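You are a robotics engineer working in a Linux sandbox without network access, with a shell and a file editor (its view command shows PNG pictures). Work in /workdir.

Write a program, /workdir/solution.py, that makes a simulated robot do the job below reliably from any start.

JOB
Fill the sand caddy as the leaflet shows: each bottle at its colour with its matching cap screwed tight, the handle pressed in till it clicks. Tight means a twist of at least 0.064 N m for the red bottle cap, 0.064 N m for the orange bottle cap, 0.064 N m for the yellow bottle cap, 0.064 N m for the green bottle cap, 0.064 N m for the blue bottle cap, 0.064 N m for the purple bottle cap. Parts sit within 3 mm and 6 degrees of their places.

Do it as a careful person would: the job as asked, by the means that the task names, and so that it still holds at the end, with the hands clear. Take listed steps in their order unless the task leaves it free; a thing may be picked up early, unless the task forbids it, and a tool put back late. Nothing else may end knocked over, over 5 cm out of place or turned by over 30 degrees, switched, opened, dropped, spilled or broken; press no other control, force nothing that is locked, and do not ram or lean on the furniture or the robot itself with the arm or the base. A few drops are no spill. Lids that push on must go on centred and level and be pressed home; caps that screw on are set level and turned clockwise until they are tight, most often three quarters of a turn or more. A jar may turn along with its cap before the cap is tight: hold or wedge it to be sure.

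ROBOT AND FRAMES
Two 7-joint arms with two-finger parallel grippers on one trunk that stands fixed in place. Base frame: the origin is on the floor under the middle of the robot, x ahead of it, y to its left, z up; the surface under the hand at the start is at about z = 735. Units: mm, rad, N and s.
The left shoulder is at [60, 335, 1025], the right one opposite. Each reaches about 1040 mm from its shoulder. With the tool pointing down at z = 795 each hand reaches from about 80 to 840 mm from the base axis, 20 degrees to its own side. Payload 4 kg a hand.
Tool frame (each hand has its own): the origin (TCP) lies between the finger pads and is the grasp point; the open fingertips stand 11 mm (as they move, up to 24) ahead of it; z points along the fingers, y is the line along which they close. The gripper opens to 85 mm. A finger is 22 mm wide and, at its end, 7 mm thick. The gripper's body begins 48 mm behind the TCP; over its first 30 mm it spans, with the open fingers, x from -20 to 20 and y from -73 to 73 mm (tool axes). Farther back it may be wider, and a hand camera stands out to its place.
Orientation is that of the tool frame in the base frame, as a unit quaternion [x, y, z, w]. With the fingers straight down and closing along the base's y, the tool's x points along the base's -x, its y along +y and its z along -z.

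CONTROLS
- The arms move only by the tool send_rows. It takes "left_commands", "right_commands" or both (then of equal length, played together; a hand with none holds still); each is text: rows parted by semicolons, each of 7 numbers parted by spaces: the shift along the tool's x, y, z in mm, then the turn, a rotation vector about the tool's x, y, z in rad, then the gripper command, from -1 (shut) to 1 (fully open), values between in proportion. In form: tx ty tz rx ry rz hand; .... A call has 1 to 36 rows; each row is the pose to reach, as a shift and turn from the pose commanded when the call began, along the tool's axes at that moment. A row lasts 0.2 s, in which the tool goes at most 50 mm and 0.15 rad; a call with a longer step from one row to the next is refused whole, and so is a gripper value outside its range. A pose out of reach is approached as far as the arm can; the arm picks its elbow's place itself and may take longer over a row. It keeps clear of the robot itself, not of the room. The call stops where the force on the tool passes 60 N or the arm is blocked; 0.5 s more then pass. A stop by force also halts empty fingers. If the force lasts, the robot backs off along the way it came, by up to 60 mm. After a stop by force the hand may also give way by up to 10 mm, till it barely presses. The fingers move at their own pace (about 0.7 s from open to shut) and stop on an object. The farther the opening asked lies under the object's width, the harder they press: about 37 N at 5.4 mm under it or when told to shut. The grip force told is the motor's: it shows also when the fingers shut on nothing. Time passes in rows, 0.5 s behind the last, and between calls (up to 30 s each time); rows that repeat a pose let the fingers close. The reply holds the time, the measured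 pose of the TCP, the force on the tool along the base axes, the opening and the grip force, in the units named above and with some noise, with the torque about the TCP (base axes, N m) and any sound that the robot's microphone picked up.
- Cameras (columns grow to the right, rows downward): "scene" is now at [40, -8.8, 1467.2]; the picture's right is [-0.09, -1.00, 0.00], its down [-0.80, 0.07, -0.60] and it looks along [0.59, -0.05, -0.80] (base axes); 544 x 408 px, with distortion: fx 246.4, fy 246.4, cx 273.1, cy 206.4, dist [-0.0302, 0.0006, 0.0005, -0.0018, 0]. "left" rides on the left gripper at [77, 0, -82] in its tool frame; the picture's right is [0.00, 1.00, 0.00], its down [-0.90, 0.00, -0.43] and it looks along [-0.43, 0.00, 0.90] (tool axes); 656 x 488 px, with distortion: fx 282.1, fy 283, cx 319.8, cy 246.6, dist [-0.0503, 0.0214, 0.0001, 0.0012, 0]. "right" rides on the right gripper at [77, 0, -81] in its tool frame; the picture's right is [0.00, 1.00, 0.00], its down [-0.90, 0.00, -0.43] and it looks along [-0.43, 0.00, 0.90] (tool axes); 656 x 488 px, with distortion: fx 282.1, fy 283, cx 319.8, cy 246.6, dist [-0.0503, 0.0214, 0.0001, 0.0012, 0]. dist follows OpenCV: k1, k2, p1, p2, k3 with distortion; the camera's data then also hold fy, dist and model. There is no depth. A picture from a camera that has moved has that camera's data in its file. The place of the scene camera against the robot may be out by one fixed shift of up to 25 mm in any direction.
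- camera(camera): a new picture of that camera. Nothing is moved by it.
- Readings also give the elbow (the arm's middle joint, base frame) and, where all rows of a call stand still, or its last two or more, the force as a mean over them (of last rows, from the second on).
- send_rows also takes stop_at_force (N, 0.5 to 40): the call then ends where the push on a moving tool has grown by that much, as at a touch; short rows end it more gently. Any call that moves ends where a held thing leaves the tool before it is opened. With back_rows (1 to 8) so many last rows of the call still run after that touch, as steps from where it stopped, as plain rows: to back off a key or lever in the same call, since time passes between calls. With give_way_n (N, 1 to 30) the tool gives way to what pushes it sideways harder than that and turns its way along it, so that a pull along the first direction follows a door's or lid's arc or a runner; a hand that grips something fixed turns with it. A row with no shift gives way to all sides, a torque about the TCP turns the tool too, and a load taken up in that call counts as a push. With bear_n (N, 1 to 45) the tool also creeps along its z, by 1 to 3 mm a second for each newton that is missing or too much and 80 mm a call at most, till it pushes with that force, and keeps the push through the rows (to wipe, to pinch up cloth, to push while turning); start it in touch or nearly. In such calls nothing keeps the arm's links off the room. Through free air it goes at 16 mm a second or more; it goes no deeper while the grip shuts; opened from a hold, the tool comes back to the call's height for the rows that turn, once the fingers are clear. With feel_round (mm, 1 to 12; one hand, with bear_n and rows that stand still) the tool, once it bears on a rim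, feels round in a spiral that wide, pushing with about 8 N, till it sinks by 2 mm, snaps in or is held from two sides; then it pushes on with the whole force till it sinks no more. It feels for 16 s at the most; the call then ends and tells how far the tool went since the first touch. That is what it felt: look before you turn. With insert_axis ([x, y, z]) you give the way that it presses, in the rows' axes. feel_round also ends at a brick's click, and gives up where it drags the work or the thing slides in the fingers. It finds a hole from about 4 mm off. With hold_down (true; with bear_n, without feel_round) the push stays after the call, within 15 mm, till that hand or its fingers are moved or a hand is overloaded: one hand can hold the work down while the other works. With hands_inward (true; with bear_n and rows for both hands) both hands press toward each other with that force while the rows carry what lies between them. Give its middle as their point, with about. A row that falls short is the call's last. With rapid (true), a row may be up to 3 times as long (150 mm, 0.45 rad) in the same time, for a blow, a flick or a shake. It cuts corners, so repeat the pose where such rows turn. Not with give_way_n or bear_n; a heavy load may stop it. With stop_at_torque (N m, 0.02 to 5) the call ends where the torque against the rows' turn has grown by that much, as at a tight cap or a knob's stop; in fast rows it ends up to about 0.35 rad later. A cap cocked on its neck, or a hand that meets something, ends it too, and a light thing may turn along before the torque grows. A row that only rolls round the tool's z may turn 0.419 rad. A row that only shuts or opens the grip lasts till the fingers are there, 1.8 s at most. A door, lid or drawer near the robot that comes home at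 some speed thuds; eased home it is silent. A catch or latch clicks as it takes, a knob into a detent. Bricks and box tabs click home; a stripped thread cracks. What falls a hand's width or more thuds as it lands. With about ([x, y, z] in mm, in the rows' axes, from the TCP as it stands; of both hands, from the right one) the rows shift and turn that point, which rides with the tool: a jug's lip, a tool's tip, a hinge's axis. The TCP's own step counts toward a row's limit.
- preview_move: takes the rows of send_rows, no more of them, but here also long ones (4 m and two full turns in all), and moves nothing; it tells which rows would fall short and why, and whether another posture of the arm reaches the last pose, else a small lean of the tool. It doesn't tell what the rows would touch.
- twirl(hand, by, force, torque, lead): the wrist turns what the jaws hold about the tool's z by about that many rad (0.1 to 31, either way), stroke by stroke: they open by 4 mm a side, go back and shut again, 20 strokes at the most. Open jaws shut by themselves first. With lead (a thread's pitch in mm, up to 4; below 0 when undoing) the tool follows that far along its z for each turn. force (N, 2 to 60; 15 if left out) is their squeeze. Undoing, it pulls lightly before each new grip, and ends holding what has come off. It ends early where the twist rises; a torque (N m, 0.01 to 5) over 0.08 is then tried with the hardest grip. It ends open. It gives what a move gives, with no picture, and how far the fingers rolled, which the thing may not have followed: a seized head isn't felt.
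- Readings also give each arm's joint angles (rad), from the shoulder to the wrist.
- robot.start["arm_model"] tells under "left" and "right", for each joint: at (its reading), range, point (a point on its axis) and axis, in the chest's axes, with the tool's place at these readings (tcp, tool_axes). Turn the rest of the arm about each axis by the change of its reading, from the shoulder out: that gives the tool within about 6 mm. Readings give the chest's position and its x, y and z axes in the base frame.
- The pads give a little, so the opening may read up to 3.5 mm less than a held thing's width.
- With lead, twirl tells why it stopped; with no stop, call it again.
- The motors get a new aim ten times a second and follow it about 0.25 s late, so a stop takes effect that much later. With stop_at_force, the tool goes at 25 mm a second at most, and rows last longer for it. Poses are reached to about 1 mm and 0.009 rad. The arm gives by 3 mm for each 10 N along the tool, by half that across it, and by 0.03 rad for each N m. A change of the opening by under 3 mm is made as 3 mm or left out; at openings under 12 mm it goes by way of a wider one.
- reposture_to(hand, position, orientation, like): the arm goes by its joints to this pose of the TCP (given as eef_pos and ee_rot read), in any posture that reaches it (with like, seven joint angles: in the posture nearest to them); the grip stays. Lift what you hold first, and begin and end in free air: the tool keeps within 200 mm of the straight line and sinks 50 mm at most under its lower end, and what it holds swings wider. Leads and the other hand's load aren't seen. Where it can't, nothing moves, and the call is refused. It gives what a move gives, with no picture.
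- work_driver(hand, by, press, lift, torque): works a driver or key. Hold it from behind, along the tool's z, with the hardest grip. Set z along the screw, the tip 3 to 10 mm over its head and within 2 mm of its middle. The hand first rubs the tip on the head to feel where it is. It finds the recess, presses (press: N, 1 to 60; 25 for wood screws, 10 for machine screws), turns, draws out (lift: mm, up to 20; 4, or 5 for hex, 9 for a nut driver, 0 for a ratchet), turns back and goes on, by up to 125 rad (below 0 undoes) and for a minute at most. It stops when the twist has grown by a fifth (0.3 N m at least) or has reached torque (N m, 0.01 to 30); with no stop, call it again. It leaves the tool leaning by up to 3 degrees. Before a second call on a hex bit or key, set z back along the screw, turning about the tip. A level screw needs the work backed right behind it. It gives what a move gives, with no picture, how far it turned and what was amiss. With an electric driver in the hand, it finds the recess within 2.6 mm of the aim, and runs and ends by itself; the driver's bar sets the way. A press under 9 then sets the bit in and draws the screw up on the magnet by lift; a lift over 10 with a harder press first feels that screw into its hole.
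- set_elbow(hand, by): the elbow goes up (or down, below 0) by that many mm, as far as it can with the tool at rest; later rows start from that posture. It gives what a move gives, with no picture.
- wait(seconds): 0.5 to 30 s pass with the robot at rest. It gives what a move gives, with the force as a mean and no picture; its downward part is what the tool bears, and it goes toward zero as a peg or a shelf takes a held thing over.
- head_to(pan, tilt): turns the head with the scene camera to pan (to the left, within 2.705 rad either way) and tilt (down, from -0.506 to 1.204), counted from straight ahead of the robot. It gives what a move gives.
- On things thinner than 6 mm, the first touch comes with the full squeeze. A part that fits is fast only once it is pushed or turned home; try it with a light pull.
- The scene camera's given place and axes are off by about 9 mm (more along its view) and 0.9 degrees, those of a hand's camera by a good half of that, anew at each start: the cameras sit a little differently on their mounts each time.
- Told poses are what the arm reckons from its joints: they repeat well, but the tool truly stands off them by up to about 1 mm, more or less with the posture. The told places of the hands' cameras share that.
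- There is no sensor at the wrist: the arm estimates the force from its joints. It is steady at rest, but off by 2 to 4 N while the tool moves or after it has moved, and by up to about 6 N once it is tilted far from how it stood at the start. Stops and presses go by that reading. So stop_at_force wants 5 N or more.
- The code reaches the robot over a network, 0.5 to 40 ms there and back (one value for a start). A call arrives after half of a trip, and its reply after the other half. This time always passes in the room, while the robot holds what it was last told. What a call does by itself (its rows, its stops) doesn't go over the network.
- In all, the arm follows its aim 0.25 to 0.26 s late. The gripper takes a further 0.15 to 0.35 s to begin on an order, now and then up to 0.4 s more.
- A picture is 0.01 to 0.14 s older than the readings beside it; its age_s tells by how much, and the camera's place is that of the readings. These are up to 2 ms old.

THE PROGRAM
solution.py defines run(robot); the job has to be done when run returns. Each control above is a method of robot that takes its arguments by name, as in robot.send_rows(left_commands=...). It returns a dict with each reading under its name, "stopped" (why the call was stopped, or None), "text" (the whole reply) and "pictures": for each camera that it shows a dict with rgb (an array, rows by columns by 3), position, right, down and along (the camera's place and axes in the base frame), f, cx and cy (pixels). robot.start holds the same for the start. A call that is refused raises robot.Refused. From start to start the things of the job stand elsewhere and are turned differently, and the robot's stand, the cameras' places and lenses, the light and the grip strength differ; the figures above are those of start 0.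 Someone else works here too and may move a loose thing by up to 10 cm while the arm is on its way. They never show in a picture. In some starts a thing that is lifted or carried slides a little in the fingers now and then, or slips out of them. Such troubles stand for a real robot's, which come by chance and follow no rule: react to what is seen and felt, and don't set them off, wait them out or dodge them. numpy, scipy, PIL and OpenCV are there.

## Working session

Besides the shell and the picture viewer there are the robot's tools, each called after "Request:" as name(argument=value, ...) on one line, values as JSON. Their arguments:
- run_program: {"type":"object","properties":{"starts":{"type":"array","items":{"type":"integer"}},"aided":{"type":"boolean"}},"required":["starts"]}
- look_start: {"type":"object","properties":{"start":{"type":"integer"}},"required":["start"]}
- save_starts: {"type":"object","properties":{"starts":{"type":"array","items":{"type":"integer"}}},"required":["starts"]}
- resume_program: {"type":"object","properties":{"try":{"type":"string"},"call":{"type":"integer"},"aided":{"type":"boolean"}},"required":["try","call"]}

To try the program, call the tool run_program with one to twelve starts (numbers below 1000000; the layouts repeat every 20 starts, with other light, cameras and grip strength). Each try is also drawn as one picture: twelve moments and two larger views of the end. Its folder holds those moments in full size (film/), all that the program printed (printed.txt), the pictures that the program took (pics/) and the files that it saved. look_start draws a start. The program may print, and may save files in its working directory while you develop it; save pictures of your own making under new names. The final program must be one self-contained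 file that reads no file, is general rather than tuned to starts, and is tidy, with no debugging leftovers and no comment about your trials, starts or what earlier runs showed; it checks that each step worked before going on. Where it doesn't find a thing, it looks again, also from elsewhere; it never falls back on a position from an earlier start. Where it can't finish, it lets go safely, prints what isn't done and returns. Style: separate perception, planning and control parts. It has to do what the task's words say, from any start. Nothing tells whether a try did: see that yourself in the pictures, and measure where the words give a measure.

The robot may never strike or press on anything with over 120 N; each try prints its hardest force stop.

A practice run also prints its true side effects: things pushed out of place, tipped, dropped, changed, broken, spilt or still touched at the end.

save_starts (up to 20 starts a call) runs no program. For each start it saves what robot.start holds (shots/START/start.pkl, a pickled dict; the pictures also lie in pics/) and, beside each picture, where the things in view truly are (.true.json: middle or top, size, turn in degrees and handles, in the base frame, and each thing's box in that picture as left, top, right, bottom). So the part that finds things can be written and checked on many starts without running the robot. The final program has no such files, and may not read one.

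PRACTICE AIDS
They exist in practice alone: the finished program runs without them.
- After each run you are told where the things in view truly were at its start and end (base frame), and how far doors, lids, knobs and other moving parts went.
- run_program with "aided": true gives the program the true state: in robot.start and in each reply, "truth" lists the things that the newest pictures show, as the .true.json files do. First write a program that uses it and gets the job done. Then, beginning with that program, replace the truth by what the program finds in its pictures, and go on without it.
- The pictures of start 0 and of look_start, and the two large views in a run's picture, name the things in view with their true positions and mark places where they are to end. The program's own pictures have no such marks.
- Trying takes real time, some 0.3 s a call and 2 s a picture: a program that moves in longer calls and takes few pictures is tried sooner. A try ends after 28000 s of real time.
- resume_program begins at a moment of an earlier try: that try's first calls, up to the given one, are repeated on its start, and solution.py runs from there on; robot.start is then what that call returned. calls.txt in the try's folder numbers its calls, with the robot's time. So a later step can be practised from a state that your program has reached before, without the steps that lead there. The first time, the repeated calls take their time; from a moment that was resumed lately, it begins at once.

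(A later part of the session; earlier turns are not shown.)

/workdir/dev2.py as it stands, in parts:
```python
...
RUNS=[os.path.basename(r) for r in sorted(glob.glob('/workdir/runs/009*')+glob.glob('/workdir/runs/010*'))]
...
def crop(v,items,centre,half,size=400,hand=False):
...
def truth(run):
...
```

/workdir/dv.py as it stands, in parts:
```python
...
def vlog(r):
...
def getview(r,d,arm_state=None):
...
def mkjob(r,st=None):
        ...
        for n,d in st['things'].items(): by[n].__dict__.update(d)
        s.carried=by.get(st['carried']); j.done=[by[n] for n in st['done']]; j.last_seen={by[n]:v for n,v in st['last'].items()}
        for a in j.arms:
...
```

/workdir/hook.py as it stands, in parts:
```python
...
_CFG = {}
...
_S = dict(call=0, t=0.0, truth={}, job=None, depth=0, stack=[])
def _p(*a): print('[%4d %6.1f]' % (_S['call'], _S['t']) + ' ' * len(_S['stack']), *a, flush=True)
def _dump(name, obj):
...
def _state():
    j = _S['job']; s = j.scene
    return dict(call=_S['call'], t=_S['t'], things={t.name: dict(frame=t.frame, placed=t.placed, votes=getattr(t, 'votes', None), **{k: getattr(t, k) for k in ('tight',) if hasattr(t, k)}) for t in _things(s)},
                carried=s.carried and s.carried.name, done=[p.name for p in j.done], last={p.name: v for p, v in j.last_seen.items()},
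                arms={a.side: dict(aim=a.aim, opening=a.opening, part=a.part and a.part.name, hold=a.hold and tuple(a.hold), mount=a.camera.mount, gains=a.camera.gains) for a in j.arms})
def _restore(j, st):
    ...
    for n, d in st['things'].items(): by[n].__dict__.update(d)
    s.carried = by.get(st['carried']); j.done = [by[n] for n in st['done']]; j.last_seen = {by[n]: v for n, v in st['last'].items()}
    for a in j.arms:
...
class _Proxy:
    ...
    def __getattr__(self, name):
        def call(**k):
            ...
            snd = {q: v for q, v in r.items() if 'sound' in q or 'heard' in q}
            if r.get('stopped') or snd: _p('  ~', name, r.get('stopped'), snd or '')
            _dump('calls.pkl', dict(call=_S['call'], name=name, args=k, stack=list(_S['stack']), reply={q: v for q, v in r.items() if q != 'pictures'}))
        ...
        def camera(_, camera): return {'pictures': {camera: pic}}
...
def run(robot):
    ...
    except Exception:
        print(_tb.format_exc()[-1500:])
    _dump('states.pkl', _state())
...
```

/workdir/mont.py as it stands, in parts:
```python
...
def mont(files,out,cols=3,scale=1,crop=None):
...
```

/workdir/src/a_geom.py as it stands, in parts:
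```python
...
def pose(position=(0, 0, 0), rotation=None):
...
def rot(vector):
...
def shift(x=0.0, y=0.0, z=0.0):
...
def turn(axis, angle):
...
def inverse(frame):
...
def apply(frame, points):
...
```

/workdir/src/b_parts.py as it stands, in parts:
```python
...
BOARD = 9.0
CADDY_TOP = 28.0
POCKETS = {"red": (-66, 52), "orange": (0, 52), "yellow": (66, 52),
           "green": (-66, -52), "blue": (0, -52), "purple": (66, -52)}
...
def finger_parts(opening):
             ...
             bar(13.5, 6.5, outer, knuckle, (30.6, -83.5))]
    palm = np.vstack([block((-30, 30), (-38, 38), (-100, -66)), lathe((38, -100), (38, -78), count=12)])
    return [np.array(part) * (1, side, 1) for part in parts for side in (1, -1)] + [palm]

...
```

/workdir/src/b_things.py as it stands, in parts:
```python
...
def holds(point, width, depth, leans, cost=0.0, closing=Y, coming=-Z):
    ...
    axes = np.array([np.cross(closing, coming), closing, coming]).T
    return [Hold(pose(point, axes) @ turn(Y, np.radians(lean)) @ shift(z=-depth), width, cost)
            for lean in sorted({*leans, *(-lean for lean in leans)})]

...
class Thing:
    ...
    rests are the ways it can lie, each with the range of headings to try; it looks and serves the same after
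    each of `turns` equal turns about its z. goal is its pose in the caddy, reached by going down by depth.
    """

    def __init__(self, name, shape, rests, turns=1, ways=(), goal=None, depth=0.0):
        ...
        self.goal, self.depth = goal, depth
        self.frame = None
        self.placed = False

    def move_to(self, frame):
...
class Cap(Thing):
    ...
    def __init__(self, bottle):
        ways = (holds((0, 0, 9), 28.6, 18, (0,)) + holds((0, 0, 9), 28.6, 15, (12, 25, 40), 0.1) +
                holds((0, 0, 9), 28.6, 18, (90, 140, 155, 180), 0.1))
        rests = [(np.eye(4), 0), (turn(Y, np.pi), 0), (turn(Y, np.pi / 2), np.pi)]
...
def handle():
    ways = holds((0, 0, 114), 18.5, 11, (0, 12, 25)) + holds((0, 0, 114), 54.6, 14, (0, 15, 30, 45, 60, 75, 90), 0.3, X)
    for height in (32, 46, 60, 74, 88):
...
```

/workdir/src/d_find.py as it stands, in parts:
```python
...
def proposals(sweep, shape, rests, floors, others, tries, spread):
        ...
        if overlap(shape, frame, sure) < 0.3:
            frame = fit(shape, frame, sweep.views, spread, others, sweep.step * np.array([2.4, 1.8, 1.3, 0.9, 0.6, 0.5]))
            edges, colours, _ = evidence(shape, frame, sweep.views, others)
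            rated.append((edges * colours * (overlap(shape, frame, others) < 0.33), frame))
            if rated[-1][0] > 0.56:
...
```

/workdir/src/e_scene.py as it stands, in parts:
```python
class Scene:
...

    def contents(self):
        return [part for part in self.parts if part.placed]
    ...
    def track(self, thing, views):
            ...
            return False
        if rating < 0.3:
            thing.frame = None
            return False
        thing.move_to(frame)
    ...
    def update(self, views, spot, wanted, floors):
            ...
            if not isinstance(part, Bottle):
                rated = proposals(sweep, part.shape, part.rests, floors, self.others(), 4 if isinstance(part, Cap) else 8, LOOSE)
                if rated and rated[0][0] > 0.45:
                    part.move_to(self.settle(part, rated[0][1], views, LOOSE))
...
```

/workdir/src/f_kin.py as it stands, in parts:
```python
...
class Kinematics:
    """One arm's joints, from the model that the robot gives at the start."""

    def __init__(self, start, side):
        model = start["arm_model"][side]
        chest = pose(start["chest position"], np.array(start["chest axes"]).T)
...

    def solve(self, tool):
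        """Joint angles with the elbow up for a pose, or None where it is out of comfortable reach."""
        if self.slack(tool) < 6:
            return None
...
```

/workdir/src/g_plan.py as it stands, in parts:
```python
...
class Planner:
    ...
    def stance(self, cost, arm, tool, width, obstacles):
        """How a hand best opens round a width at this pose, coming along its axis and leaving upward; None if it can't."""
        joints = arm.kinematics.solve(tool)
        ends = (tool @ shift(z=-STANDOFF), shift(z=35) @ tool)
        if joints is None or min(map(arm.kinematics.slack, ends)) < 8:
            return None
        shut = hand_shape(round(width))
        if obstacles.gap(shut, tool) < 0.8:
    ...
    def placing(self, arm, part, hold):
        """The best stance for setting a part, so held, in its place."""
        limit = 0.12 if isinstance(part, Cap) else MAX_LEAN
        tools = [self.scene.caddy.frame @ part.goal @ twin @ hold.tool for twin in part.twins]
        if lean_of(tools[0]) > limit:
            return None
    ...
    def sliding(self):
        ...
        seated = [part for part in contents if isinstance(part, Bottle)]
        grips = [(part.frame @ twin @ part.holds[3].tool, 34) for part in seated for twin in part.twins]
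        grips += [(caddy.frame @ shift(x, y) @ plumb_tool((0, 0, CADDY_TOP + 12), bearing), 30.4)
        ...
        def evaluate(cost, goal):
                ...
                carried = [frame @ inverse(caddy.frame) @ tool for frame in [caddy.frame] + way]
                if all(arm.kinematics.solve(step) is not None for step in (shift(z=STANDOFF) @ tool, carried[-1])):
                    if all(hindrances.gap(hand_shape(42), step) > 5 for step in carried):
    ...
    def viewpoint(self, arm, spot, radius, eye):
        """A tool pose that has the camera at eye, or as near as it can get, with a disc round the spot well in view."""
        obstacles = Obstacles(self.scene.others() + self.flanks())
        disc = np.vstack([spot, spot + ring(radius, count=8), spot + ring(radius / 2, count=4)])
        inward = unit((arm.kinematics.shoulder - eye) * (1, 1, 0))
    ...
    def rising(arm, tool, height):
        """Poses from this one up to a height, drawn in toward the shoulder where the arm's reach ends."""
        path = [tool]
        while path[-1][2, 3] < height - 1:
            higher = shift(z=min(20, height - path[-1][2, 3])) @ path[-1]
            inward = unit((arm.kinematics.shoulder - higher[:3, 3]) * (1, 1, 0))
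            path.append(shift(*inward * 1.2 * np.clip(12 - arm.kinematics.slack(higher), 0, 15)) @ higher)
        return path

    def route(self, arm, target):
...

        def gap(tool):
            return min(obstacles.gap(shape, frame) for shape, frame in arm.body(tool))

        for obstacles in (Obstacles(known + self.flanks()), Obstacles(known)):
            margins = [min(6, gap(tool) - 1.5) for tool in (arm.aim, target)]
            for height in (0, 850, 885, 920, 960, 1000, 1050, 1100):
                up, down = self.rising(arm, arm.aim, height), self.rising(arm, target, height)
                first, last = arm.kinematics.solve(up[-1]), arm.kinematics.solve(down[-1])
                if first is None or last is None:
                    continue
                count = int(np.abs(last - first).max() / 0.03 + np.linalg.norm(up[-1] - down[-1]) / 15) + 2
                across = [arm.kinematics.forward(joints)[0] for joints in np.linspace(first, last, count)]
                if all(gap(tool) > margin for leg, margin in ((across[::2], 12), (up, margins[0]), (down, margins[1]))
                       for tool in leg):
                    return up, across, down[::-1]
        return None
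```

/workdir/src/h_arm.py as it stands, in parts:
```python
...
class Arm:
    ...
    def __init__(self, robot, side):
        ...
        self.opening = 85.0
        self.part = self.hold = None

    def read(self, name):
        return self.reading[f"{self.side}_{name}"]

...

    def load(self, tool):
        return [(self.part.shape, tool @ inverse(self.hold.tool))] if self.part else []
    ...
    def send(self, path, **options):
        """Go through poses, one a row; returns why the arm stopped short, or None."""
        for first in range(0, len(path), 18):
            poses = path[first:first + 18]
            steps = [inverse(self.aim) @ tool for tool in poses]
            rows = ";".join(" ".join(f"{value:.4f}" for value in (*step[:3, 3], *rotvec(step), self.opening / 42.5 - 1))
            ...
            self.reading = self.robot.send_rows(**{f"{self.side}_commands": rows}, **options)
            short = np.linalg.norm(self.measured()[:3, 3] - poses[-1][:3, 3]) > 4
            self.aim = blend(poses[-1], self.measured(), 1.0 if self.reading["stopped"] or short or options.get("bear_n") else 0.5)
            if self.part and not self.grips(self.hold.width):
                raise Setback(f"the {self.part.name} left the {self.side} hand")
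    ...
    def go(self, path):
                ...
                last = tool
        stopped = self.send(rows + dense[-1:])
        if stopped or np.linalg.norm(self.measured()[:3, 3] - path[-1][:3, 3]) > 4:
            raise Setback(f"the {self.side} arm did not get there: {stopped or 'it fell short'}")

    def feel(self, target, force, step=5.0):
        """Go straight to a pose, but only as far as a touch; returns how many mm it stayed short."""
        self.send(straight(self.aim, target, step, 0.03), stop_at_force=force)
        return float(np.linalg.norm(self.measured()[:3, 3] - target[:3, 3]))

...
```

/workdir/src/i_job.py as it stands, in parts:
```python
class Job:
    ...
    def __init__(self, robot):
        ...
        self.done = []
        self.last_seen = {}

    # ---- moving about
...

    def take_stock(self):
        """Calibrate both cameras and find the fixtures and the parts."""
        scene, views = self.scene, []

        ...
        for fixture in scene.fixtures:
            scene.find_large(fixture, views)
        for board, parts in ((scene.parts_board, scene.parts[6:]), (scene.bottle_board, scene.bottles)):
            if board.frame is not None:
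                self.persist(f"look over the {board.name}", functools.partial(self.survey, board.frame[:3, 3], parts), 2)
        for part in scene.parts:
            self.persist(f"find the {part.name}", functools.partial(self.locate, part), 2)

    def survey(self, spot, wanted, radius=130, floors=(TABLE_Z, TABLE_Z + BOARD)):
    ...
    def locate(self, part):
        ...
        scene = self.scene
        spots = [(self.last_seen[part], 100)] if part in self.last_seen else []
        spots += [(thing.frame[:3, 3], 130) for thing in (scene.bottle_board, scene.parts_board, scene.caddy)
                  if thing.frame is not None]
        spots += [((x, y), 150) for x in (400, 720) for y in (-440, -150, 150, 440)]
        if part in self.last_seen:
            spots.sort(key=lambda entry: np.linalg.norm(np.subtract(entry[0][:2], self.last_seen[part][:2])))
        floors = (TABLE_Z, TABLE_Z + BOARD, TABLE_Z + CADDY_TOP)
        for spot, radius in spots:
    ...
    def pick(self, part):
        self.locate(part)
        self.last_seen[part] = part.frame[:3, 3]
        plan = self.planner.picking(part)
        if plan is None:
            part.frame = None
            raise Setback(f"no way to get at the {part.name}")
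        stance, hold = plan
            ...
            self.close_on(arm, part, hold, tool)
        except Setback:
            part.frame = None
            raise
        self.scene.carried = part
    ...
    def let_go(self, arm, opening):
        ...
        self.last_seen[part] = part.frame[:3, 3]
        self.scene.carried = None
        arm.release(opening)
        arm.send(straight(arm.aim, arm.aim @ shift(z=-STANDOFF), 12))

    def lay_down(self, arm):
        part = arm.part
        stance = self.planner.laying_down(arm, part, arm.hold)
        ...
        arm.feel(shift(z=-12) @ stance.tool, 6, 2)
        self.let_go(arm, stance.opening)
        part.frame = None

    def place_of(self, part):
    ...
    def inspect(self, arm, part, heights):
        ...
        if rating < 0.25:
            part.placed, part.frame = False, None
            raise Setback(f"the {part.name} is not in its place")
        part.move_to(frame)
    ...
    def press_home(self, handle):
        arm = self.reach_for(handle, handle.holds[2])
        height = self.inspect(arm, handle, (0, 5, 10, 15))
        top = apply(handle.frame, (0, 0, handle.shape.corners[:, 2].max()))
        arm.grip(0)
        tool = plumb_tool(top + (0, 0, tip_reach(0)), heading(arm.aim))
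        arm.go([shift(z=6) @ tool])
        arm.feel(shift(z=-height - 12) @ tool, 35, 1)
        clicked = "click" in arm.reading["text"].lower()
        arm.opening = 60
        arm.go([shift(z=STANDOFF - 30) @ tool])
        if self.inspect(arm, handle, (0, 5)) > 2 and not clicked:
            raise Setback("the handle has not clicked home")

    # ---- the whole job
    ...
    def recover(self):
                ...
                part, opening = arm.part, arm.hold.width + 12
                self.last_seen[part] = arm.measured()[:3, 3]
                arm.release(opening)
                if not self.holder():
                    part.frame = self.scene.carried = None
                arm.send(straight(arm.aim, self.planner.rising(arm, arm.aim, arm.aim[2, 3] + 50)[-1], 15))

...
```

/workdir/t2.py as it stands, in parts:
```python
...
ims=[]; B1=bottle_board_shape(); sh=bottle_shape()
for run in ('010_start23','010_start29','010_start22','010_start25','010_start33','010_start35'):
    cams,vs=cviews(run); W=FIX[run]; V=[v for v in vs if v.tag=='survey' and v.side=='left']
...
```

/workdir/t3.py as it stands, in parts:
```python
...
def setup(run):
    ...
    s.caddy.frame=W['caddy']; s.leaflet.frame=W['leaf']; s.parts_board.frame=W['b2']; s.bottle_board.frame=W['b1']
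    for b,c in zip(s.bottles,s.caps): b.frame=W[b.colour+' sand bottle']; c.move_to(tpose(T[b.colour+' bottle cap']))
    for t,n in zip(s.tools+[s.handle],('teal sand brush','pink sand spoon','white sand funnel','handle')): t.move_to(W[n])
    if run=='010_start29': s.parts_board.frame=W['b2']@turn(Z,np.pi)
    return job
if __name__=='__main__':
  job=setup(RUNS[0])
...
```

View /workdir/v/a.png

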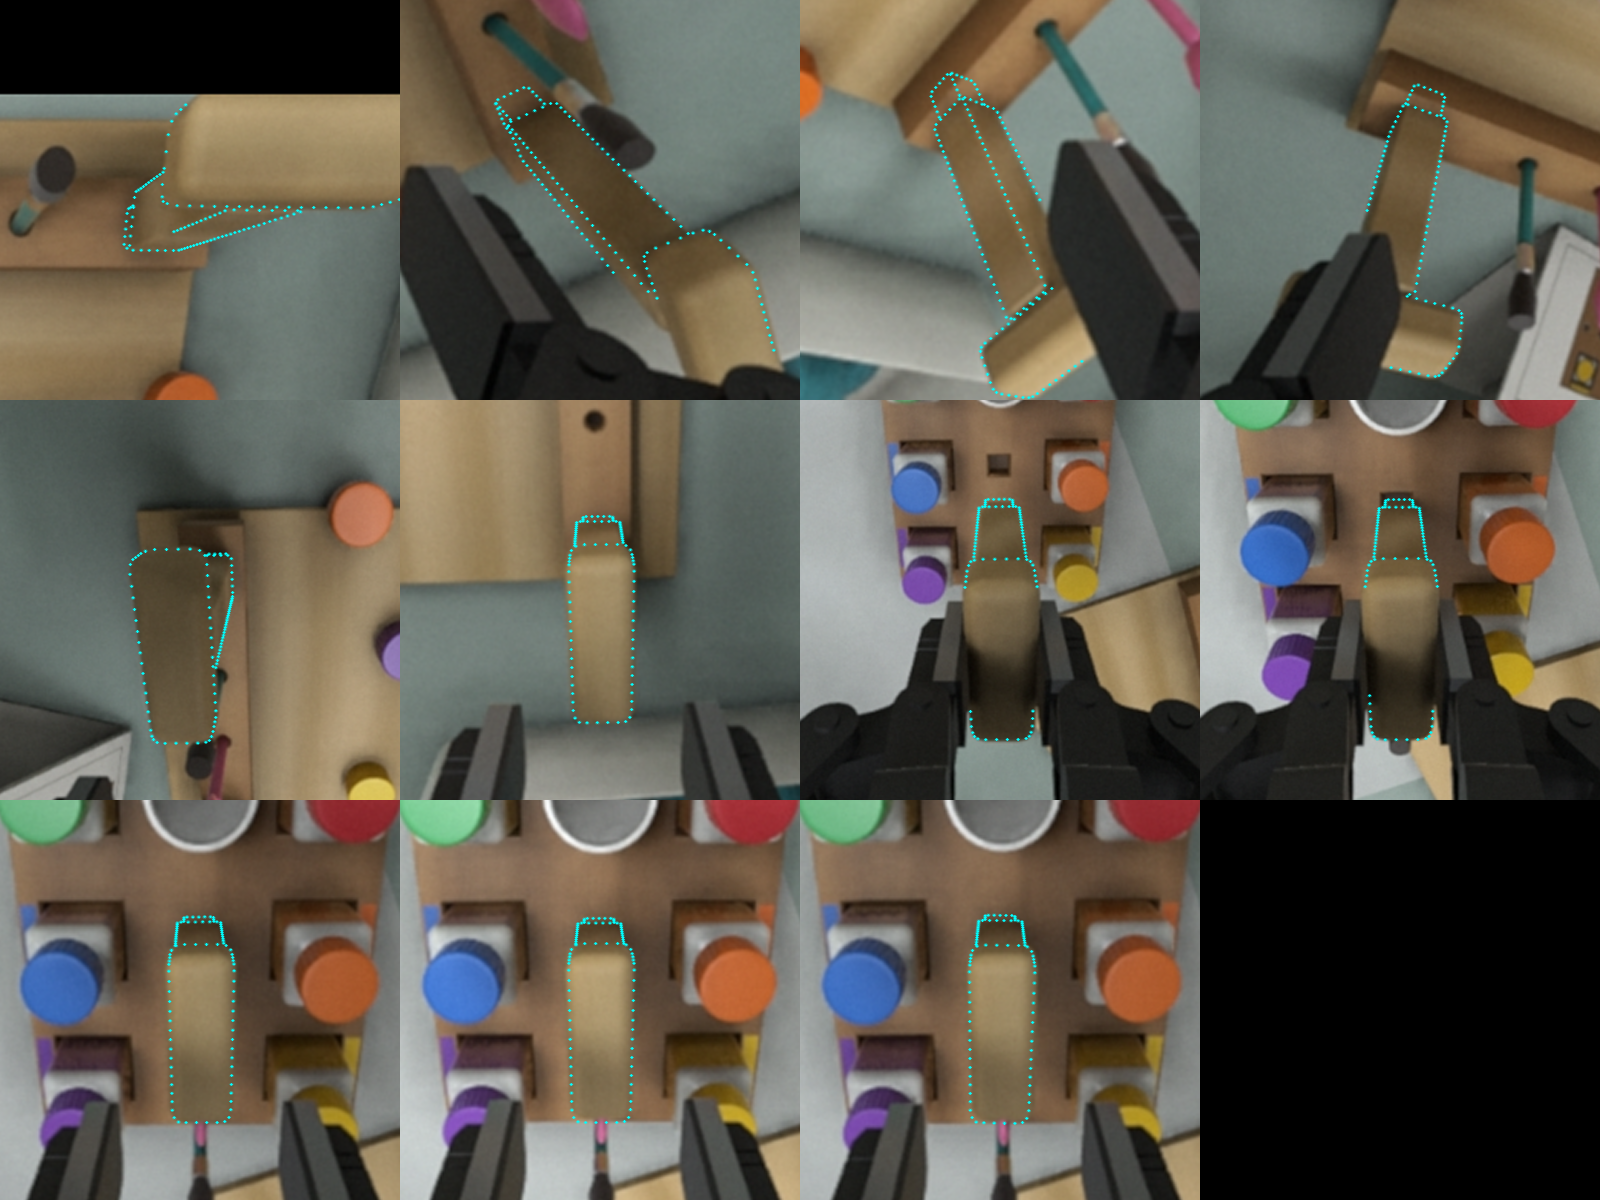

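```bash
cd /workdir; cat > q2.py <<'EOF'
import sys; sys.argv=['x','9']
src=open('t3.py').read().split("if __name__")[0]; exec(src)
for run,name in (('010_start29','yellow cap'),('010_start35','orange cap')):
    job=setup(run); s=job.scene; p=[q for q in s.parts if q.name==name][0]
    print(run,p.frame[:3,3],truth(run)[name.replace(' cap',' bottle cap')], s.parts_board.frame[:3,3],np.degrees(heading(s.parts_board.frame)))
    print([(q.name,(q.frame[:3,3]-p.frame[:3,3]).round(),round(q.frame[2,2],2)) for q in s.parts if q is not p and np.linalg.norm(q.frame[:3,3]-p.frame[:3,3])<90])
    o=Obstacles(s.others(p)); h=p.holds[0]
    print([round(o.gap(hand_shape(29),p.frame@t@h.tool),1) for t in p.twins[:12]])
for run in RUNS:
    T=truth(run); print(run,[ (n[:6],T[n]['centre']) for n in ('pink sand spoon','teal sand brush')],np.round(FIX[run]['handle'][:3,3]),round(FIX[run]['handle'][2,2],2))
EOF
OMP_NUM_THREADS=1 python q2.py
```

```text
010_start29 [ 625. -205.  744.] {'name': 'yellow bottle cap', 'centre': [625.0, -205.0, 753.0], 'size': [29.0, 29.0, 18.0], 'yaw': -10.0, 'tilt': 0, 'foot_top_z': [744.0, 762.0]} [ 595.13 -219.33  735.  ] 0.280159350660531
[('orange cap', array([-20., -85.,   0.]), np.float64(1.0)), ('purple cap', array([-44., -15.,   0.]), np.float64(1.0)), ('brush', array([ 45., -34.,   4.]), np.float64(1.0)), ('spoon', array([44.,  5.,  3.]), np.float64(1.0)), ('funnel', array([ 1., 63., -0.]), np.float64(1.0))]
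[np.float64(-6.2), np.float64(-8.1), np.float64(-2.9), np.float64(-1.6), np.float64(-1.8), np.float64(-2.0), np.float64(-2.0), np.float64(-7.0), np.float64(-5.8), np.float64(-5.9), np.float64(-2.9), np.float64(-8.1)]
010_start35 [ 621. -366.  744.] {'name': 'orange bottle cap', 'centre': [621.0, -366.0, 753.0], 'size': [29.0, 29.0, 18.0], 'yaw': 104.0, 'tilt': 0, 'foot_top_z': [744.0, 762.0]} [ 594.9  -320.14  735.  ] -0.09626159440520318
[('purple cap', array([-33.,  56.,   0.]), np.float64(1.0)), ('brush', array([49., 25.,  2.]), np.float64(1.0)), ('spoon', array([49., 65.,  2.]), np.float64(1.0)), ('handle', array([ 49., -27.,   6.]), np.float64(1.0))]
[np.float64(-2.2), np.float64(-2.1), np.float64(-4.2), np.float64(-7.8), np.float64(-7.7), np.float64(-9.2), np.float64(-2.1), np.float64(-3.7), np.float64(-7.4), np.float64(-6.9), np.float64(-7.5), np.float64(-4.8)]
009_start1 [('pink s', [770.0, -300.0, 797.0]), ('teal s', [770.0, -340.0, 799.0])] [ 740. -326.  751.] 0.01
009_start14 [('pink s', [670.0, -350.0, 797.0]), ('teal s', [670.0, -390.0, 799.0])] [ 669. -444.  750.] 1.0
009_start17 [('pink s', [720.0, -200.0, 797.0]), ('teal s', [720.0, -240.0, 799.0])] [ 719. -292.  750.] 1.0
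009_start19 [('pink s', [670.0, -250.0, 797.0]), ('teal s', [670.0, -290.0, 799.0])] [ 695. -287.  754.] -0.0
010_start20 [('pink s', [670.0, -250.0, 797.0]), ('teal s', [670.0, -290.0, 799.0])] [ 633. -277.  753.] 0.01
010_start22 [('pink s', [670.0, -250.0, 797.0]), ('teal s', [670.0, -290.0, 799.0])] [ 705. -344.  744.] 1.0
010_start23 [('pink s', [770.0, -350.0, 797.0]), ('teal s', [770.0, -390.0, 799.0])] [ 770. -440.  750.] 1.0
010_start25 [('pink s', [720.0, -200.0, 797.0]), ('teal s', [720.0, -240.0, 799.0])] [ 720. -294.  749.] 1.0
010_start26 [('pink s', [720.0, -200.0, 797.0]), ('teal s', [720.0, -240.0, 799.0])] [ 687. -151.  753.] 0.0
010_start28 [('pink s', [670.0, -250.0, 797.0]), ('teal s', [670.0, -290.0, 799.0])] [ 633. -289.  753.] 0.0
010_start29 [('pink s', [670.0, -200.0, 797.0]), ('teal s', [670.0, -240.0, 799.0])] [ 669. -291.  751.] 1.0
010_start31 [('pink s', [770.0, -350.0, 797.0]), ('teal s', [770.0, -390.0, 799.0])] [ 770. -442.  751.] 1.0
010_start32 [('pink s', [670.0, -250.0, 797.0]), ('teal s', [670.0, -290.0, 799.0])] [ 636. -398.  743.] 0.01
010_start33 [('pink s', [670.0, -250.0, 797.0]), ('teal s', [670.0, -290.0, 799.0])] [ 733. -294.  753.] -0.01
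010_start35 [('pink s', [670.0, -300.0, 797.0]), ('teal s', [670.0, -340.0, 799.0])] [ 670. -393.  750.] 1.0
010_start38 [('pink s', [770.0, -300.0, 797.0]), ('teal s', [770.0, -340.0, 799.0])] [ 769. -392.  749.] 1.0
```

```bash
cd /workdir; mkdir -p bak; cp -r src bak/src_012; cat > ed.py <<'EOF'
def sub(path,*pairs):
    p='/workdir/'+path; s=open(p).read()
    for a,b in zip(pairs[::2],pairs[1::2]):
        assert s.count(a)==1,(path,s.count(a),a[:70])
        s=s.replace(a,b)
    open(p,'w').write(s)
EOF
python - <<'EOF'
from ed import sub
sub('src/f_kin.py','''    def solve(self, tool):''','''    def eased(self, tool):
        """The pose itself or, where the arm's reach ends, the same leaning about the TCP toward the shoulder."""
        for _ in range(12):
            lack = self.SLACK - self.slack(tool)
            if lack < 0.1:
                break
            axis = unit(np.cross(self.shoulder - tool[:3, 3], tool[:3, 2]))
            tool = pose(tool[:3, 3], rot(axis * min(0.1, lack / self.hand_length)) @ tool[:3, :3])
        return tool

    def solve(self, tool):''',
'''if self.slack(tool) < 6:''','''if self.slack(tool) < self.SLACK - 1:''',
'''at the start."""
''','''at the start."""

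    SLACK = 12.0
''')
sub('src/b_things.py','''        self.frame = None
        self.placed = False
''','''        self.frame = self.last_place = None
        self.placed = False

    def lose(self, place=None):
        """Forget the pose, but not whereabouts the thing was."""
        if place is not None or self.frame is not None:
            self.last_place = self.frame[:3, 3] if place is None else place
        self.frame, self.placed = None, False
''',
'''    ways = (holds((0, 0, 9), 28.6, 18, (0,)) + holds((0, 0, 9), 28.6, 15, (12, 25, 40), 0.1) +
''','''    ways = (holds((0, 0, 9), 28.6, 18, (0,)) + holds((0, 0, 10), 28.6, 18.5, (12, 24), 0.1) + holds((0, 0, 11), 28.6, 21, (40,), 0.3) +
''',
'''    ways = holds((0, 0, 114), 18.5, 11, (0, 12, 25))''','''    ways = holds((0, 0, 114), 20, 11, (0, 12, 25))''',
'''    return [Hold(pose(point, axes) @ turn(Y, np.radians(lean)) @ shift(z=-depth), width, cost)
            for lean in sorted({*leans, *(-lean for lean in leans)})]''','''    return [Hold(pose(point, axes) @ turn(Y, np.radians(lean)) @ shift(z=-depth), width, cost)
            for lean in sorted({*leans, *(-lean for lean in leans)}, key=abs)]''',
'''    each of `turns` equal turns about its z. goal is its pose in the caddy, reached by going down by depth.
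''','''    each of `turns` equal turns about its z. The first of its holds is the one from straight above.
    goal is its pose in the caddy, reached by going down by depth.
''')
sub('src/g_plan.py','''        joints = arm.kinematics.solve(tool)
        ends = (tool @ shift(z=-STANDOFF), shift(z=35) @ tool)
        if joints is None or min(map(arm.kinematics.slack, ends)) < 8:
            return None
''','''        joints = arm.kinematics.solve(tool)
        if joints is None:
            return None
''',
'''        limit = 0.12 if isinstance(part, Cap) else MAX_LEAN
''','',
'''if lean_of(tools[0]) > limit:''','''if lean_of(tools[0]) > MAX_LEAN:''',
'''part.holds[3].tool, 34)''','''part.holds[0].tool, 34)''',
'''all(arm.kinematics.solve(step) is not None for step in (shift(z=STANDOFF) @ tool, carried[-1]))''','''all(arm.kinematics.solve(step) is not None for step in (tool, carried[-1]))''',
'''        obstacles = Obstacles(self.scene.others() + self.flanks())
        disc''','''        obstacles = Obstacles(self.scene.others() + self.flanks(), self.scene.skyline())
        disc''',
'''        """Poses from this one up to a height, drawn in toward the shoulder where the arm's reach ends."""
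        path = [tool]
        while path[-1][2, 3] < height - 1:
            higher = shift(z=min(20, height - path[-1][2, 3])) @ path[-1]
            inward = unit((arm.kinematics.shoulder - higher[:3, 3]) * (1, 1, 0))
            path.append(shift(*inward * 1.2 * np.clip(12 - arm.kinematics.slack(higher), 0, 15)) @ higher)
        return path
''','''        """Poses from this one straight up to a height."""
        higher = straight(tool, shift(z=height - tool[2, 3]) @ tool, 20) if height > tool[2, 3] + 1 else []
        return [arm.kinematics.eased(step) for step in [tool] + higher]
''',
'''        def gap(tool):
            return min(obstacles.gap(shape, frame) for shape, frame in arm.body(tool))

        for obstacles in (Obstacles(known + self.flanks()), Obstacles(known)):
            margins = [min(6, gap(tool) - 1.5) for tool in (arm.aim, target)]
            for height in (0, 850, 885, 920, 960, 1000, 1050, 1100):
''','''        def gap(tool):
            return min(obstacles.gap(shape, frame) for shape, frame in arm.body(tool))

        def lowest(tool):
            return min(apply(frame, shape.corners)[:, 2].min() for shape, frame in arm.body(tool))

        floor = self.scene.skyline() + 5 if np.linalg.norm((target - arm.aim)[:2, 3]) > 25 else TABLE_Z
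        for obstacles in (Obstacles(known + self.flanks()), Obstacles(known)):
            margins = [min(6, gap(tool) - 1.5) for tool in (arm.aim, arm.kinematics.eased(target))]
            for height in (0, 860, 885, 910, 935, 965, 1000, 1050, 1100):
''',
'''                if all(gap(tool) > margin for leg, margin in ((across[::2], 12), (up, margins[0]), (down, margins[1]))
                       for tool in leg):
''','''                legs = ((across[::2], 12), (up, margins[0]), (down, margins[1]))
                if min(map(lowest, across)) > floor and all(gap(tool) > margin for leg, margin in legs for tool in leg):
''')
sub('src/e_scene.py','''    def contents(self):''','''    def skyline(self):
        """How high a part may reach whose place is not known, or that has been moved unseen."""
        unsure = [part for part in self.parts if part.frame is None] + self.bottles[:1]
        return RACK_FLOOR + max(part.shape.corners[:, 2].max() for part in unsure)

    def contents(self):''',
'''        if rating < 0.3:
            thing.frame = None
''','''        if rating < 0.3:
            thing.lose()
''',
'''                rated = proposals(sweep, part.shape, part.rests, floors, self.others(), 4 if isinstance(part, Cap) else 8, LOOSE)
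''','''                small = isinstance(part, Cap)
                rated = proposals(sweep, part.shape, part.rests, floors if small else (*floors, RACK_FLOOR), self.others(),
                                  4 if small else 8, LOOSE)
''')
sub('src/b_parts.py','''CADDY_TOP = 28.0
''','''RACK_FLOOR = 750.0
CADDY_TOP = 28.0
''',
'''    palm = np.vstack([block((-30, 30), (-38, 38), (-100, -66)), lathe((38, -100), (38, -78), count=12)])
''','''    palm = np.vstack([block((-20, 20), (-38, 38), (-100, -66)), lathe((38, -100), (32, -82), count=12)])
''')
sub('src/d_find.py','''            frame = fit(shape, frame, sweep.views, spread, others, sweep.step * np.array([2.4, 1.8, 1.3, 0.9, 0.6, 0.5]))
            edges, colours, _ = evidence(shape, frame, sweep.views, others)
''','''            for _ in range(2):
                frame = fit(shape, frame, sweep.views, spread, others, sweep.step * np.array([2.4, 1.8, 1.3, 0.9, 0.6, 0.5]))
                edges, colours, _ = evidence(shape, frame, sweep.views, others)
                if not 0.2 < edges * colours < 0.56:
                    break
''')
sub('src/h_arm.py','''        for first in range(0, len(path), 18):
            poses = path[first:first + 18]
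''','''        for first in range(0, len(path), 30):
            poses = [self.kinematics.eased(tool) for tool in path[first:first + 30]]
''',
'''            short = np.linalg.norm(self.measured()[:3, 3] - poses[-1][:3, 3]) > 4
            self.aim = blend(poses[-1], self.measured(), 1.0 if self.reading["stopped"] or short or options.get("bear_n") else 0.5)
''','''            pressing = np.linalg.norm(self.read("ft_force")) > 8
            self.aim = blend(poses[-1], self.measured(), 1.0 if self.reading["stopped"] else 0.0 if pressing else 0.5)
''',
'''        stopped = self.send(rows + dense[-1:])
''','''        stopped = self.send(rows + dense[-1:])
        if not stopped and self.miss(path[-1]) > 4 and np.linalg.norm(self.read("ft_force")) < 5:
            self.aim = self.measured()
            stopped = self.send(straight(self.aim, path[-1], 10), stop_at_force=8)
''',
'''if stopped or np.linalg.norm(self.measured()[:3, 3] - path[-1][:3, 3]) > 4:''','''if stopped or self.miss(path[-1]) > 4:''',
'''return float(np.linalg.norm(self.measured()[:3, 3] - target[:3, 3]))''','''return self.miss(target)''',
'''    def load(self, tool):''','''    def miss(self, tool):
        return float(np.linalg.norm(self.measured()[:3, 3] - tool[:3, 3]))

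    def load(self, tool):''',
'''        self.part = self.hold = None

    def read''','''        self.part = self.hold = None
        self.sounds = []

    def read''',
'''            pressing = np''','''            self.sounds.append(self.reading.get("heard") or "")
            pressing = np''')
sub('src/i_job.py','''        self.last_seen = {}
''','',
'''        """Calibrate both cameras and find the fixtures and the parts."""
''','''        """Calibrate both cameras and find the fixtures."""
''','    def take_stock(self):','    def get_bearings(self):',
'''            scene.find_large(fixture, views)
''','''            scene.find_large(fixture, views)

    def take_stock(self):
        """Find all parts before anything is moved."""
        scene = self.scene
        self.get_bearings()
''',
'''        spots = [(self.last_seen[part], 100)] if part in self.last_seen else []
        spots += [(thing.frame[:3, 3], 130) for thing in (scene.bottle_board, scene.parts_board, scene.caddy)
                  if thing.frame is not None]
''','''        boards = [scene.bottle_board, scene.parts_board][::1 if isinstance(part, Bottle) else -1]
        spots = [(thing.frame[:3, 3], 130) for thing in boards + [scene.caddy] if thing.frame is not None]
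''',
'''        if part in self.last_seen:
            spots.sort(key=lambda entry: np.linalg.norm(np.subtract(entry[0][:2], self.last_seen[part][:2])))
''','''        if part.last_place is not None:
            spots = sorted(spots + [(part.last_place, 100)], key=lambda entry: np.linalg.norm(entry[0][:2] - part.last_place[:2]))
''',
'''        self.last_seen[part] = part.frame[:3, 3]
        plan = self.planner.picking(part)
        if plan is None:
            part.frame = None
''','''        plan = self.planner.picking(part)
        if plan is None:
            part.lose()
''',
'''        except Setback:
            part.frame = None
''','''        except Setback:
            part.lose()
''',
'''        self.last_seen[part] = part.frame[:3, 3]
        self.scene.carried = None
''','''        self.scene.carried = None
''',
'''        self.let_go(arm, stance.opening)
        part.frame = None
''','''        self.let_go(arm, stance.opening)
        part.lose()
''',
'''            part.placed, part.frame = False, None
''','''            part.lose()
''',
'''                self.last_seen[part] = arm.measured()[:3, 3]
                arm.release(opening)
                if not self.holder():
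                    part.frame = self.scene.carried = None
''','''                arm.release(opening)
                if not self.holder():
                    part.lose(arm.measured()[:3, 3])
                    self.scene.carried = None
''',
'''        if arm.measured()[2, 3] - home[2, 3] > 0.55 * part.depth and part is not scene.handle or \\
                arm.measured()[2, 3] - home[2, 3] > part.depth - 3:
''','''        if arm.measured()[2, 3] - home[2, 3] > 0.55 * part.depth:
''',
'''        arm = self.reach_for(handle, handle.holds[2])
        height = self.inspect(arm, handle, (0, 5, 10, 15))
        top = apply(handle.frame, (0, 0, handle.shape.corners[:, 2].max()))
        arm.grip(0)
        tool = plumb_tool(top + (0, 0, tip_reach(0)), heading(arm.aim))
        arm.go([shift(z=6) @ tool])
        arm.feel(shift(z=-height - 12) @ tool, 35, 1)
        clicked = "click" in arm.reading["text"].lower()
        arm.opening = 60
        arm.go([shift(z=STANDOFF - 30) @ tool])
        if self.inspect(arm, handle, (0, 5)) > 2 and not clicked:
            raise Setback("the handle has not clicked home")
''','''        """Push the handle down with shut fingers; it is home if it clicks or ends low enough."""
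        arm = self.reach_for(handle, handle.holds[0])
        self.inspect(arm, handle, (0, 5, 10))
        home = plumb_tool(apply(self.place_of(handle), (0, 0, handle.shape.corners[:, 2].max() + tip_reach(0))), heading(arm.aim))
        arm.grip(0)
        arm.go([shift(z=16) @ home])
        arm.sounds.clear()
        arm.feel(shift(z=-14) @ home, 40, 1.2)
        seated = "snap" in "".join(arm.sounds) or arm.measured()[2, 3] - home[2, 3] < 2.2
        arm.send(straight(arm.aim, shift(z=40) @ home, 10))
        arm.grip(60)
        self.inspect(arm, handle, (0,))
        if not seated:
            raise Setback("the handle has not clicked home")
''')
sub('hook.py',"def _p(*a): print('[%4d %6.1f]' % (_S['call'], _S['t']) + ' ' * len(_S['stack']), *a, flush=True)",
'''_LOG = open('log.txt', 'w'); _print = print
def _p(*a): _print('[%4d %6.1f]' % (_S['call'], _S['t']) + ' ' * len(_S['stack']), *a, flush=True, file=_LOG)
def print(*a):
    _p('!!', *a); _print('[%d]' % _S['call'], str(a[0])[-_CFG.get('WIDTH', 130):], *a[1:])''',
"frame=t.frame, placed=t.placed,","frame=t.frame, placed=t.placed, last_place=t.last_place,",
" last={p.name: v for p, v in j.last_seen.items()},","",
"; j.last_seen = {by[n]: v for n, v in st['last'].items()}","",
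"        print(_tb.format_exc()[-1500:])","        _print(_tb.format_exc()[-900:]); _p(_tb.format_exc())",
"_p('  ~', name, r.get('stopped'), snd or '')","_p('  ~', name, (r.get('stopped') or '').split(';')[0].replace('the force on the tool changed by as much as was asked', 'touch'), snd or '')")
sub('dv.py',"; j.last_seen={by[n]:v for n,v in st['last'].items()}","")
EOF
cat > cfg.py <<'EOF'
def main(job, G):
    import numpy as np
    globals().update(G)
    L, R = job.arms
    for a in job.arms: a.straighten(a.home)
    for b, lean in ((0, 0), (1.57, 0), (-1.57, 0), (0.8, 0)):
        job.travel(L, plumb_tool((480, 60, 900), b))
        for z in (960, 1130):
            t = pose((480, -150, z), rot(X * 1.45)) @ plumb_tool((0, 0, 0), -1.57 + 3.14 * 0.5) 
            try:
                job.travel(R, t); R.look()
            except Setback as e: print(e)
EOF
./build.sh hook.py; for k in 0 1; do OMP_NUM_THREADS=1 python t3.py $k > o$k & done; wait; cat o0 o1
```

```text
1991 solution.py
red bottle []
red cap []
brush []
spoon [(15, 45, np.float64(-0.6)), (16, 45, np.float64(-1.0)), (18, 60, np.float64(-0.2))]
funnel [(23, 60, np.float64(-0.8)), (24, 60, np.float64(-0.4))]
handle [(68, 45, np.float64(-2.0)), (69, 45, np.float64(-2.4)), (70, 75, np.float64(-0.4)), (71, 75, np.float64(-1.1)), (74, 105, np.float64(0.1)), (75, 105, np.float64(0.1)), (81, 90, np.float64(-1.0)), (82, 90, np.float64(0.1)), (85, 90, np.float64(-1.2)), (88, 90, np.float64(-1.2)), (90, 90, np.float64(-1.0)), (91, 90, np.float64(0.1))]
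009_start1 14s slide r [715. -48.]->[515. -28.] | red bottle l h1 lean9 o52 0.3+0.3 S 1s | handle r h16 lean1 o72 0.5+1.1 R 2s
009_start17 11s slide l [640.  17.]->[520.  17.] | funnel r h14 lean17 o58 0.5+1.1 R 2s
010_start20 8s handle r h16 lean1 o72 0.5+1.0 R 1s
010_start23 7s slide r [ 646. -117.]->[486. -77.] | red bottle l h1 lean8 o52 0.5+0.3 S 0s | green bottle l h1 lean9 o52 0.5+0.3 S 0s | handle r h6 lean14 o72 0.6+0.4 S 0s
010_start26 15s slide l [648.  36.]->[528.  16.] | handle r h52 lean1 o26 0.6+1.1 R 8s
010_start29 13s slide l [611.  38.]->[531.  18.] | yellow cap r h1 lean11 o46 0.5+0.5 S 4s
010_start32 7s slide r [584. -20.]->[524. -20.] | handle r h17 lean1 o72 0.3+1.0 R 0s
010_start35 14s slide r [564. -69.]->[504. -69.] | yellow bottle l h23 lean0 o52 0.2+1.1 R 5s | orange cap r h2 lean11 o46 0.5+0.5 S 3s
009_start14 25s slide r [ 576. -138.]->[ 436. -118.] | green bottle r h16 lean5 o52 0.3+1.3 R 12s
009_start19 14s funnel r h20 lean1 o58 0.3+1.2 R 5s | handle r h16 lean2 o72 0.5+1.1 R 1s
010_start22 13s slide r [595. -27.]->[535.  -7.] | green bottle l h24 lean0 o52 0.3+1.1 R 4s
010_start25 15s slide l [600.  31.]->[520.  31.] | blue bottle l h23 lean3 o52 0.3+1.1 R 6s
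010_start28 9s slide r [605. -33.]->[525. -13.] | handle r h16 lean1 o72 0.5+1.0 R 1s
010_start31 9s slide r [ 715. -134.]->[495. -74.] | handle r h6 lean15 o72 0.6+0.4 S 0s
010_start33 13s blue bottle l h23 lean0 o52 0.3+1.1 R 3s | handle r h16 lean0 o72 0.6+1.1 R 3s
010_start38 8s slide r [673. -79.]->[533. -19.] | handle r h6 lean14 o72 0.6+0.4 S 0s
```

Request:
run_program(starts=[4], aided=true)

```text
start 4: the program ran to its end; ended at 47 s after 22 calls; force stops 0; side effects: none; picture: runs/013_start4/film.png
truly, at the start (base frame, mm): sand caddy middle [552.0, -18.0, 749.0], turned -116.0 degrees; red sand bottle middle [687.0, 243.0, 782.0], turned -42.0 degrees; orange sand bottle middle [486.0, 198.0, 782.0], turned 127.0 degrees; yellow sand bottle middle [609.0, 261.0, 782.0], turned -108.0 degrees; green sand bottle middle [657.0, 176.0, 782.0], turned -90.0 degrees; blue sand bottle middle [491.0, 295.0, 782.0], turned 88.0 degrees; purple sand bottle middle [583.0, 151.0, 782.0], turned -14.0 degrees; white sand funnel middle [670.0, -196.0, 779.0], turned -90.0 degrees; pink sand spoon middle [670.0, -251.0, 797.0], turned -90.0 degrees; teal sand brush middle [670.0, -291.0, 799.0], turned -90.0 degrees; red bottle cap middle [515.0, -271.0, 753.0], turned -90.0 degrees; orange bottle cap middle [599.0, -369.0, 753.0], turned 160.0 degrees; yellow bottle cap middle [581.0, -205.0, 753.0], turned -90.0 degrees; green bottle cap middle [485.0, -220.0, 753.0], turned -89.0 degrees; blue bottle cap middle [515.0, -337.0, 753.0], turned -90.0 degrees; purple bottle cap middle [569.0, -298.0, 753.0], turned 79.0 degrees
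truly, at the end (base frame, mm): sand caddy middle [552.0, -18.0, 749.0], turned -116.0 degrees; red sand bottle middle [687.0, 243.0, 782.0], turned -42.0 degrees; orange sand bottle middle [486.0, 198.0, 782.0], turned 127.0 degrees; yellow sand bottle middle [609.0, 261.0, 782.0], turned -108.0 degrees; green sand bottle middle [657.0, 176.0, 782.0], turned -90.0 degrees; blue sand bottle middle [491.0, 295.0, 782.0], turned 88.0 degrees; purple sand bottle middle [583.0, 151.0, 782.0], turned -14.0 degrees; white sand funnel middle [670.0, -196.0, 779.0], turned -90.0 degrees; pink sand spoon middle [670.0, -251.0, 797.0], turned -90.0 degrees; teal sand brush middle [670.0, -291.0, 799.0], turned -90.0 degrees; red bottle cap middle [515.0, -271.0, 753.0], turned -90.0 degrees; orange bottle cap middle [599.0, -369.0, 753.0], turned 160.0 degrees; yellow bottle cap middle [581.0, -205.0, 753.0], turned -90.0 degrees; green bottle cap middle [485.0, -220.0, 753.0], turned -89.0 degrees; blue bottle cap middle [515.0, -337.0, 753.0], turned -90.0 degrees; purple bottle cap middle [569.0, -298.0, 753.0], turned 79.0 degrees
```

```bash
cd /workdir; cat runs/013_start4/log.txt; cat > q1.py <<'EOF'
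exec(open('dv.py').read())
r='013_start4'; L=vlog(r); ims=[]
for c,d in L.items():
    v=getview(r,d); v.camera.mount=v.camera.nominal@pose((-0.7,-0.3,-8.4),rot(np.radians([.3,.4,.4])))
    T=d['state']['arms']['left']['aim']
    ims.append(crop(v,[(hand_shape(85),T)],apply(T,(0,0,-130)),190,520,True))
mont(ims[:6],'v/a.png',3)
EOF
OMP_NUM_THREADS=1 python q1.py
```

```text
[  22   47.1] END cpu 3 mem 113 MB
```

View /workdir/v/a.png

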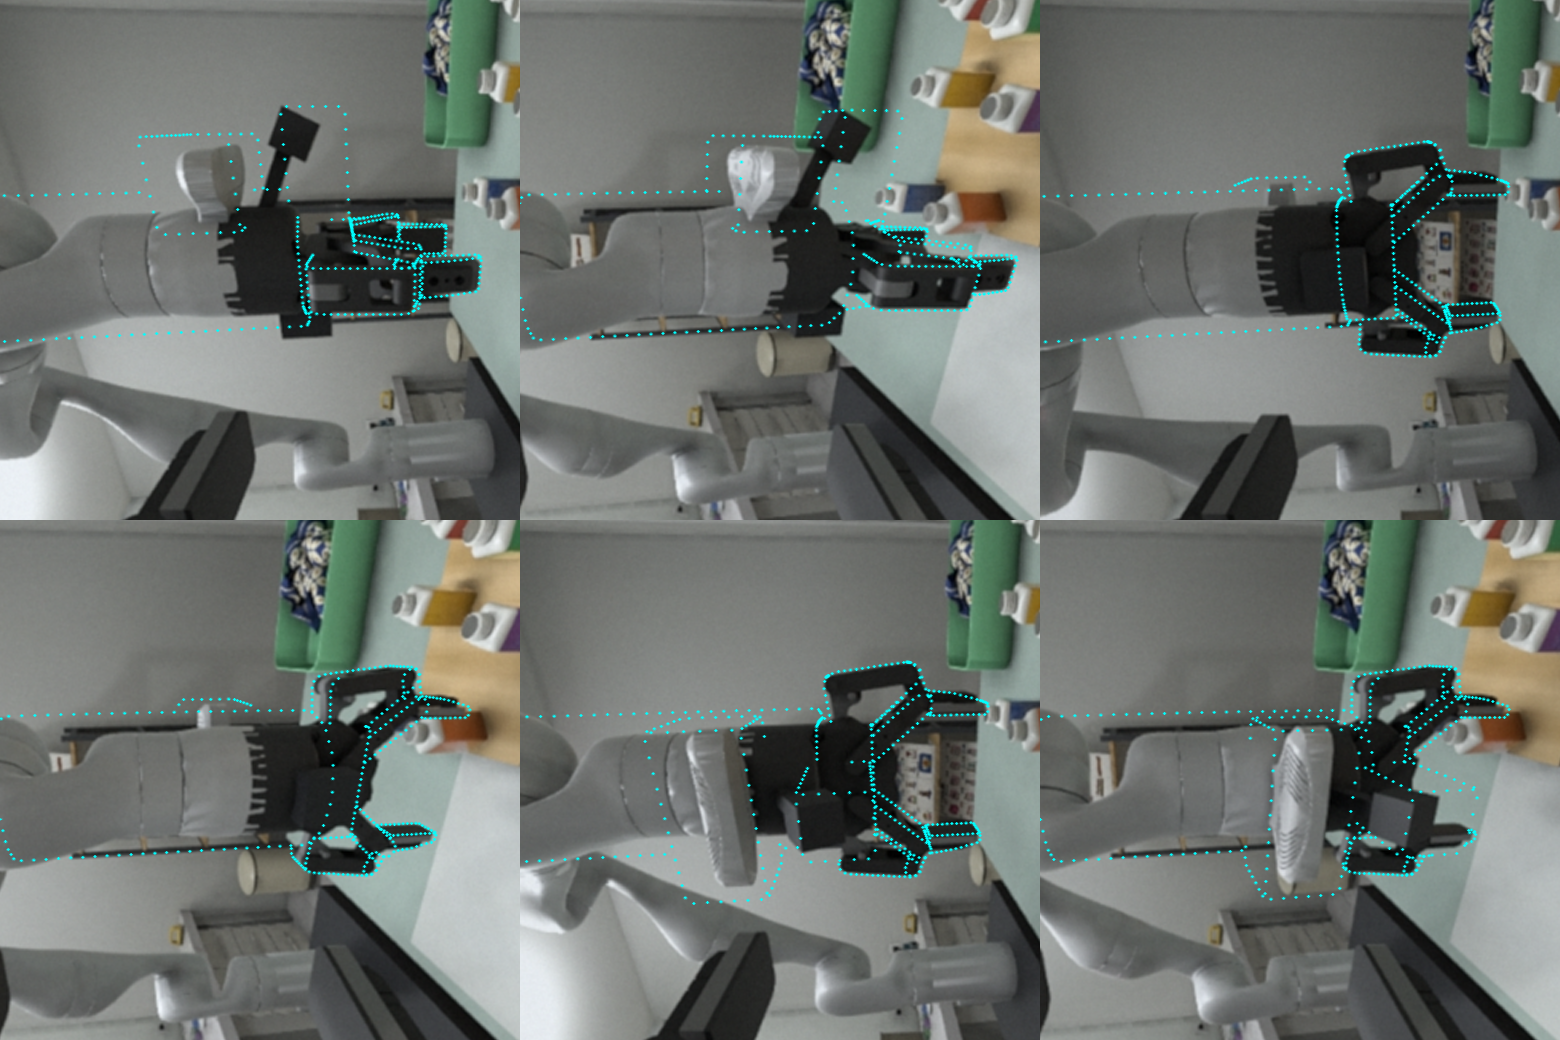

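```bash
cd /workdir; cat > q1.py <<'EOF'
exec(open('dv.py').read())
r='013_start4'; L=vlog(r); ims=[]
K=list(L)
for c,plane,off in ((K[0],'x',0),(K[0],'x',-18),(K[2],'y',-52),(K[4],'y',80)):
    d=L[c]; v=getview(r,d); v.camera.mount=v.camera.nominal@pose((-0.7,-0.3,-8.4),rot(np.radians([.3,.4,.4])))
    T=d['state']['arms']['left']['aim']@np.eye(4)
    zs=np.arange(-200,30,1/3); us=np.arange(110,-70,-1/3); Zg,U=np.meshgrid(zs,us)
    P=np.dstack([U,U*0-off,Zg] if plane=='x' else [U*0+off,U,Zg])
    if plane=='x' and off: P[...,1]=np.sign(apply(inverse(T),v.eye)[1])*18
    im=sample(np.clip((v.rgb[...,::-1]/255.)**0.6*255,0,255).astype(np.uint8),v.project(apply(T,P)),cv2.INTER_CUBIC)
    for z in range(-200,30,20): cv2.line(im,((z+200)*3,0),((z+200)*3,540),(255,255,0),1); cv2.putText(im,str(z),((z+200)*3+2,12),0,0.4,(0,0,255))
    for u in range(-60,110,20): cv2.line(im,(0,(110-u)*3),(690,(110-u)*3),(255,255,0),1); cv2.putText(im,str(u),(2,(110-u)*3-2),0,0.4,(0,0,255))
    ims.append(im)
mont(ims,'v/a.png',2)
EOF
OMP_NUM_THREADS=1 python q1.py
```

```text
(no output)
```

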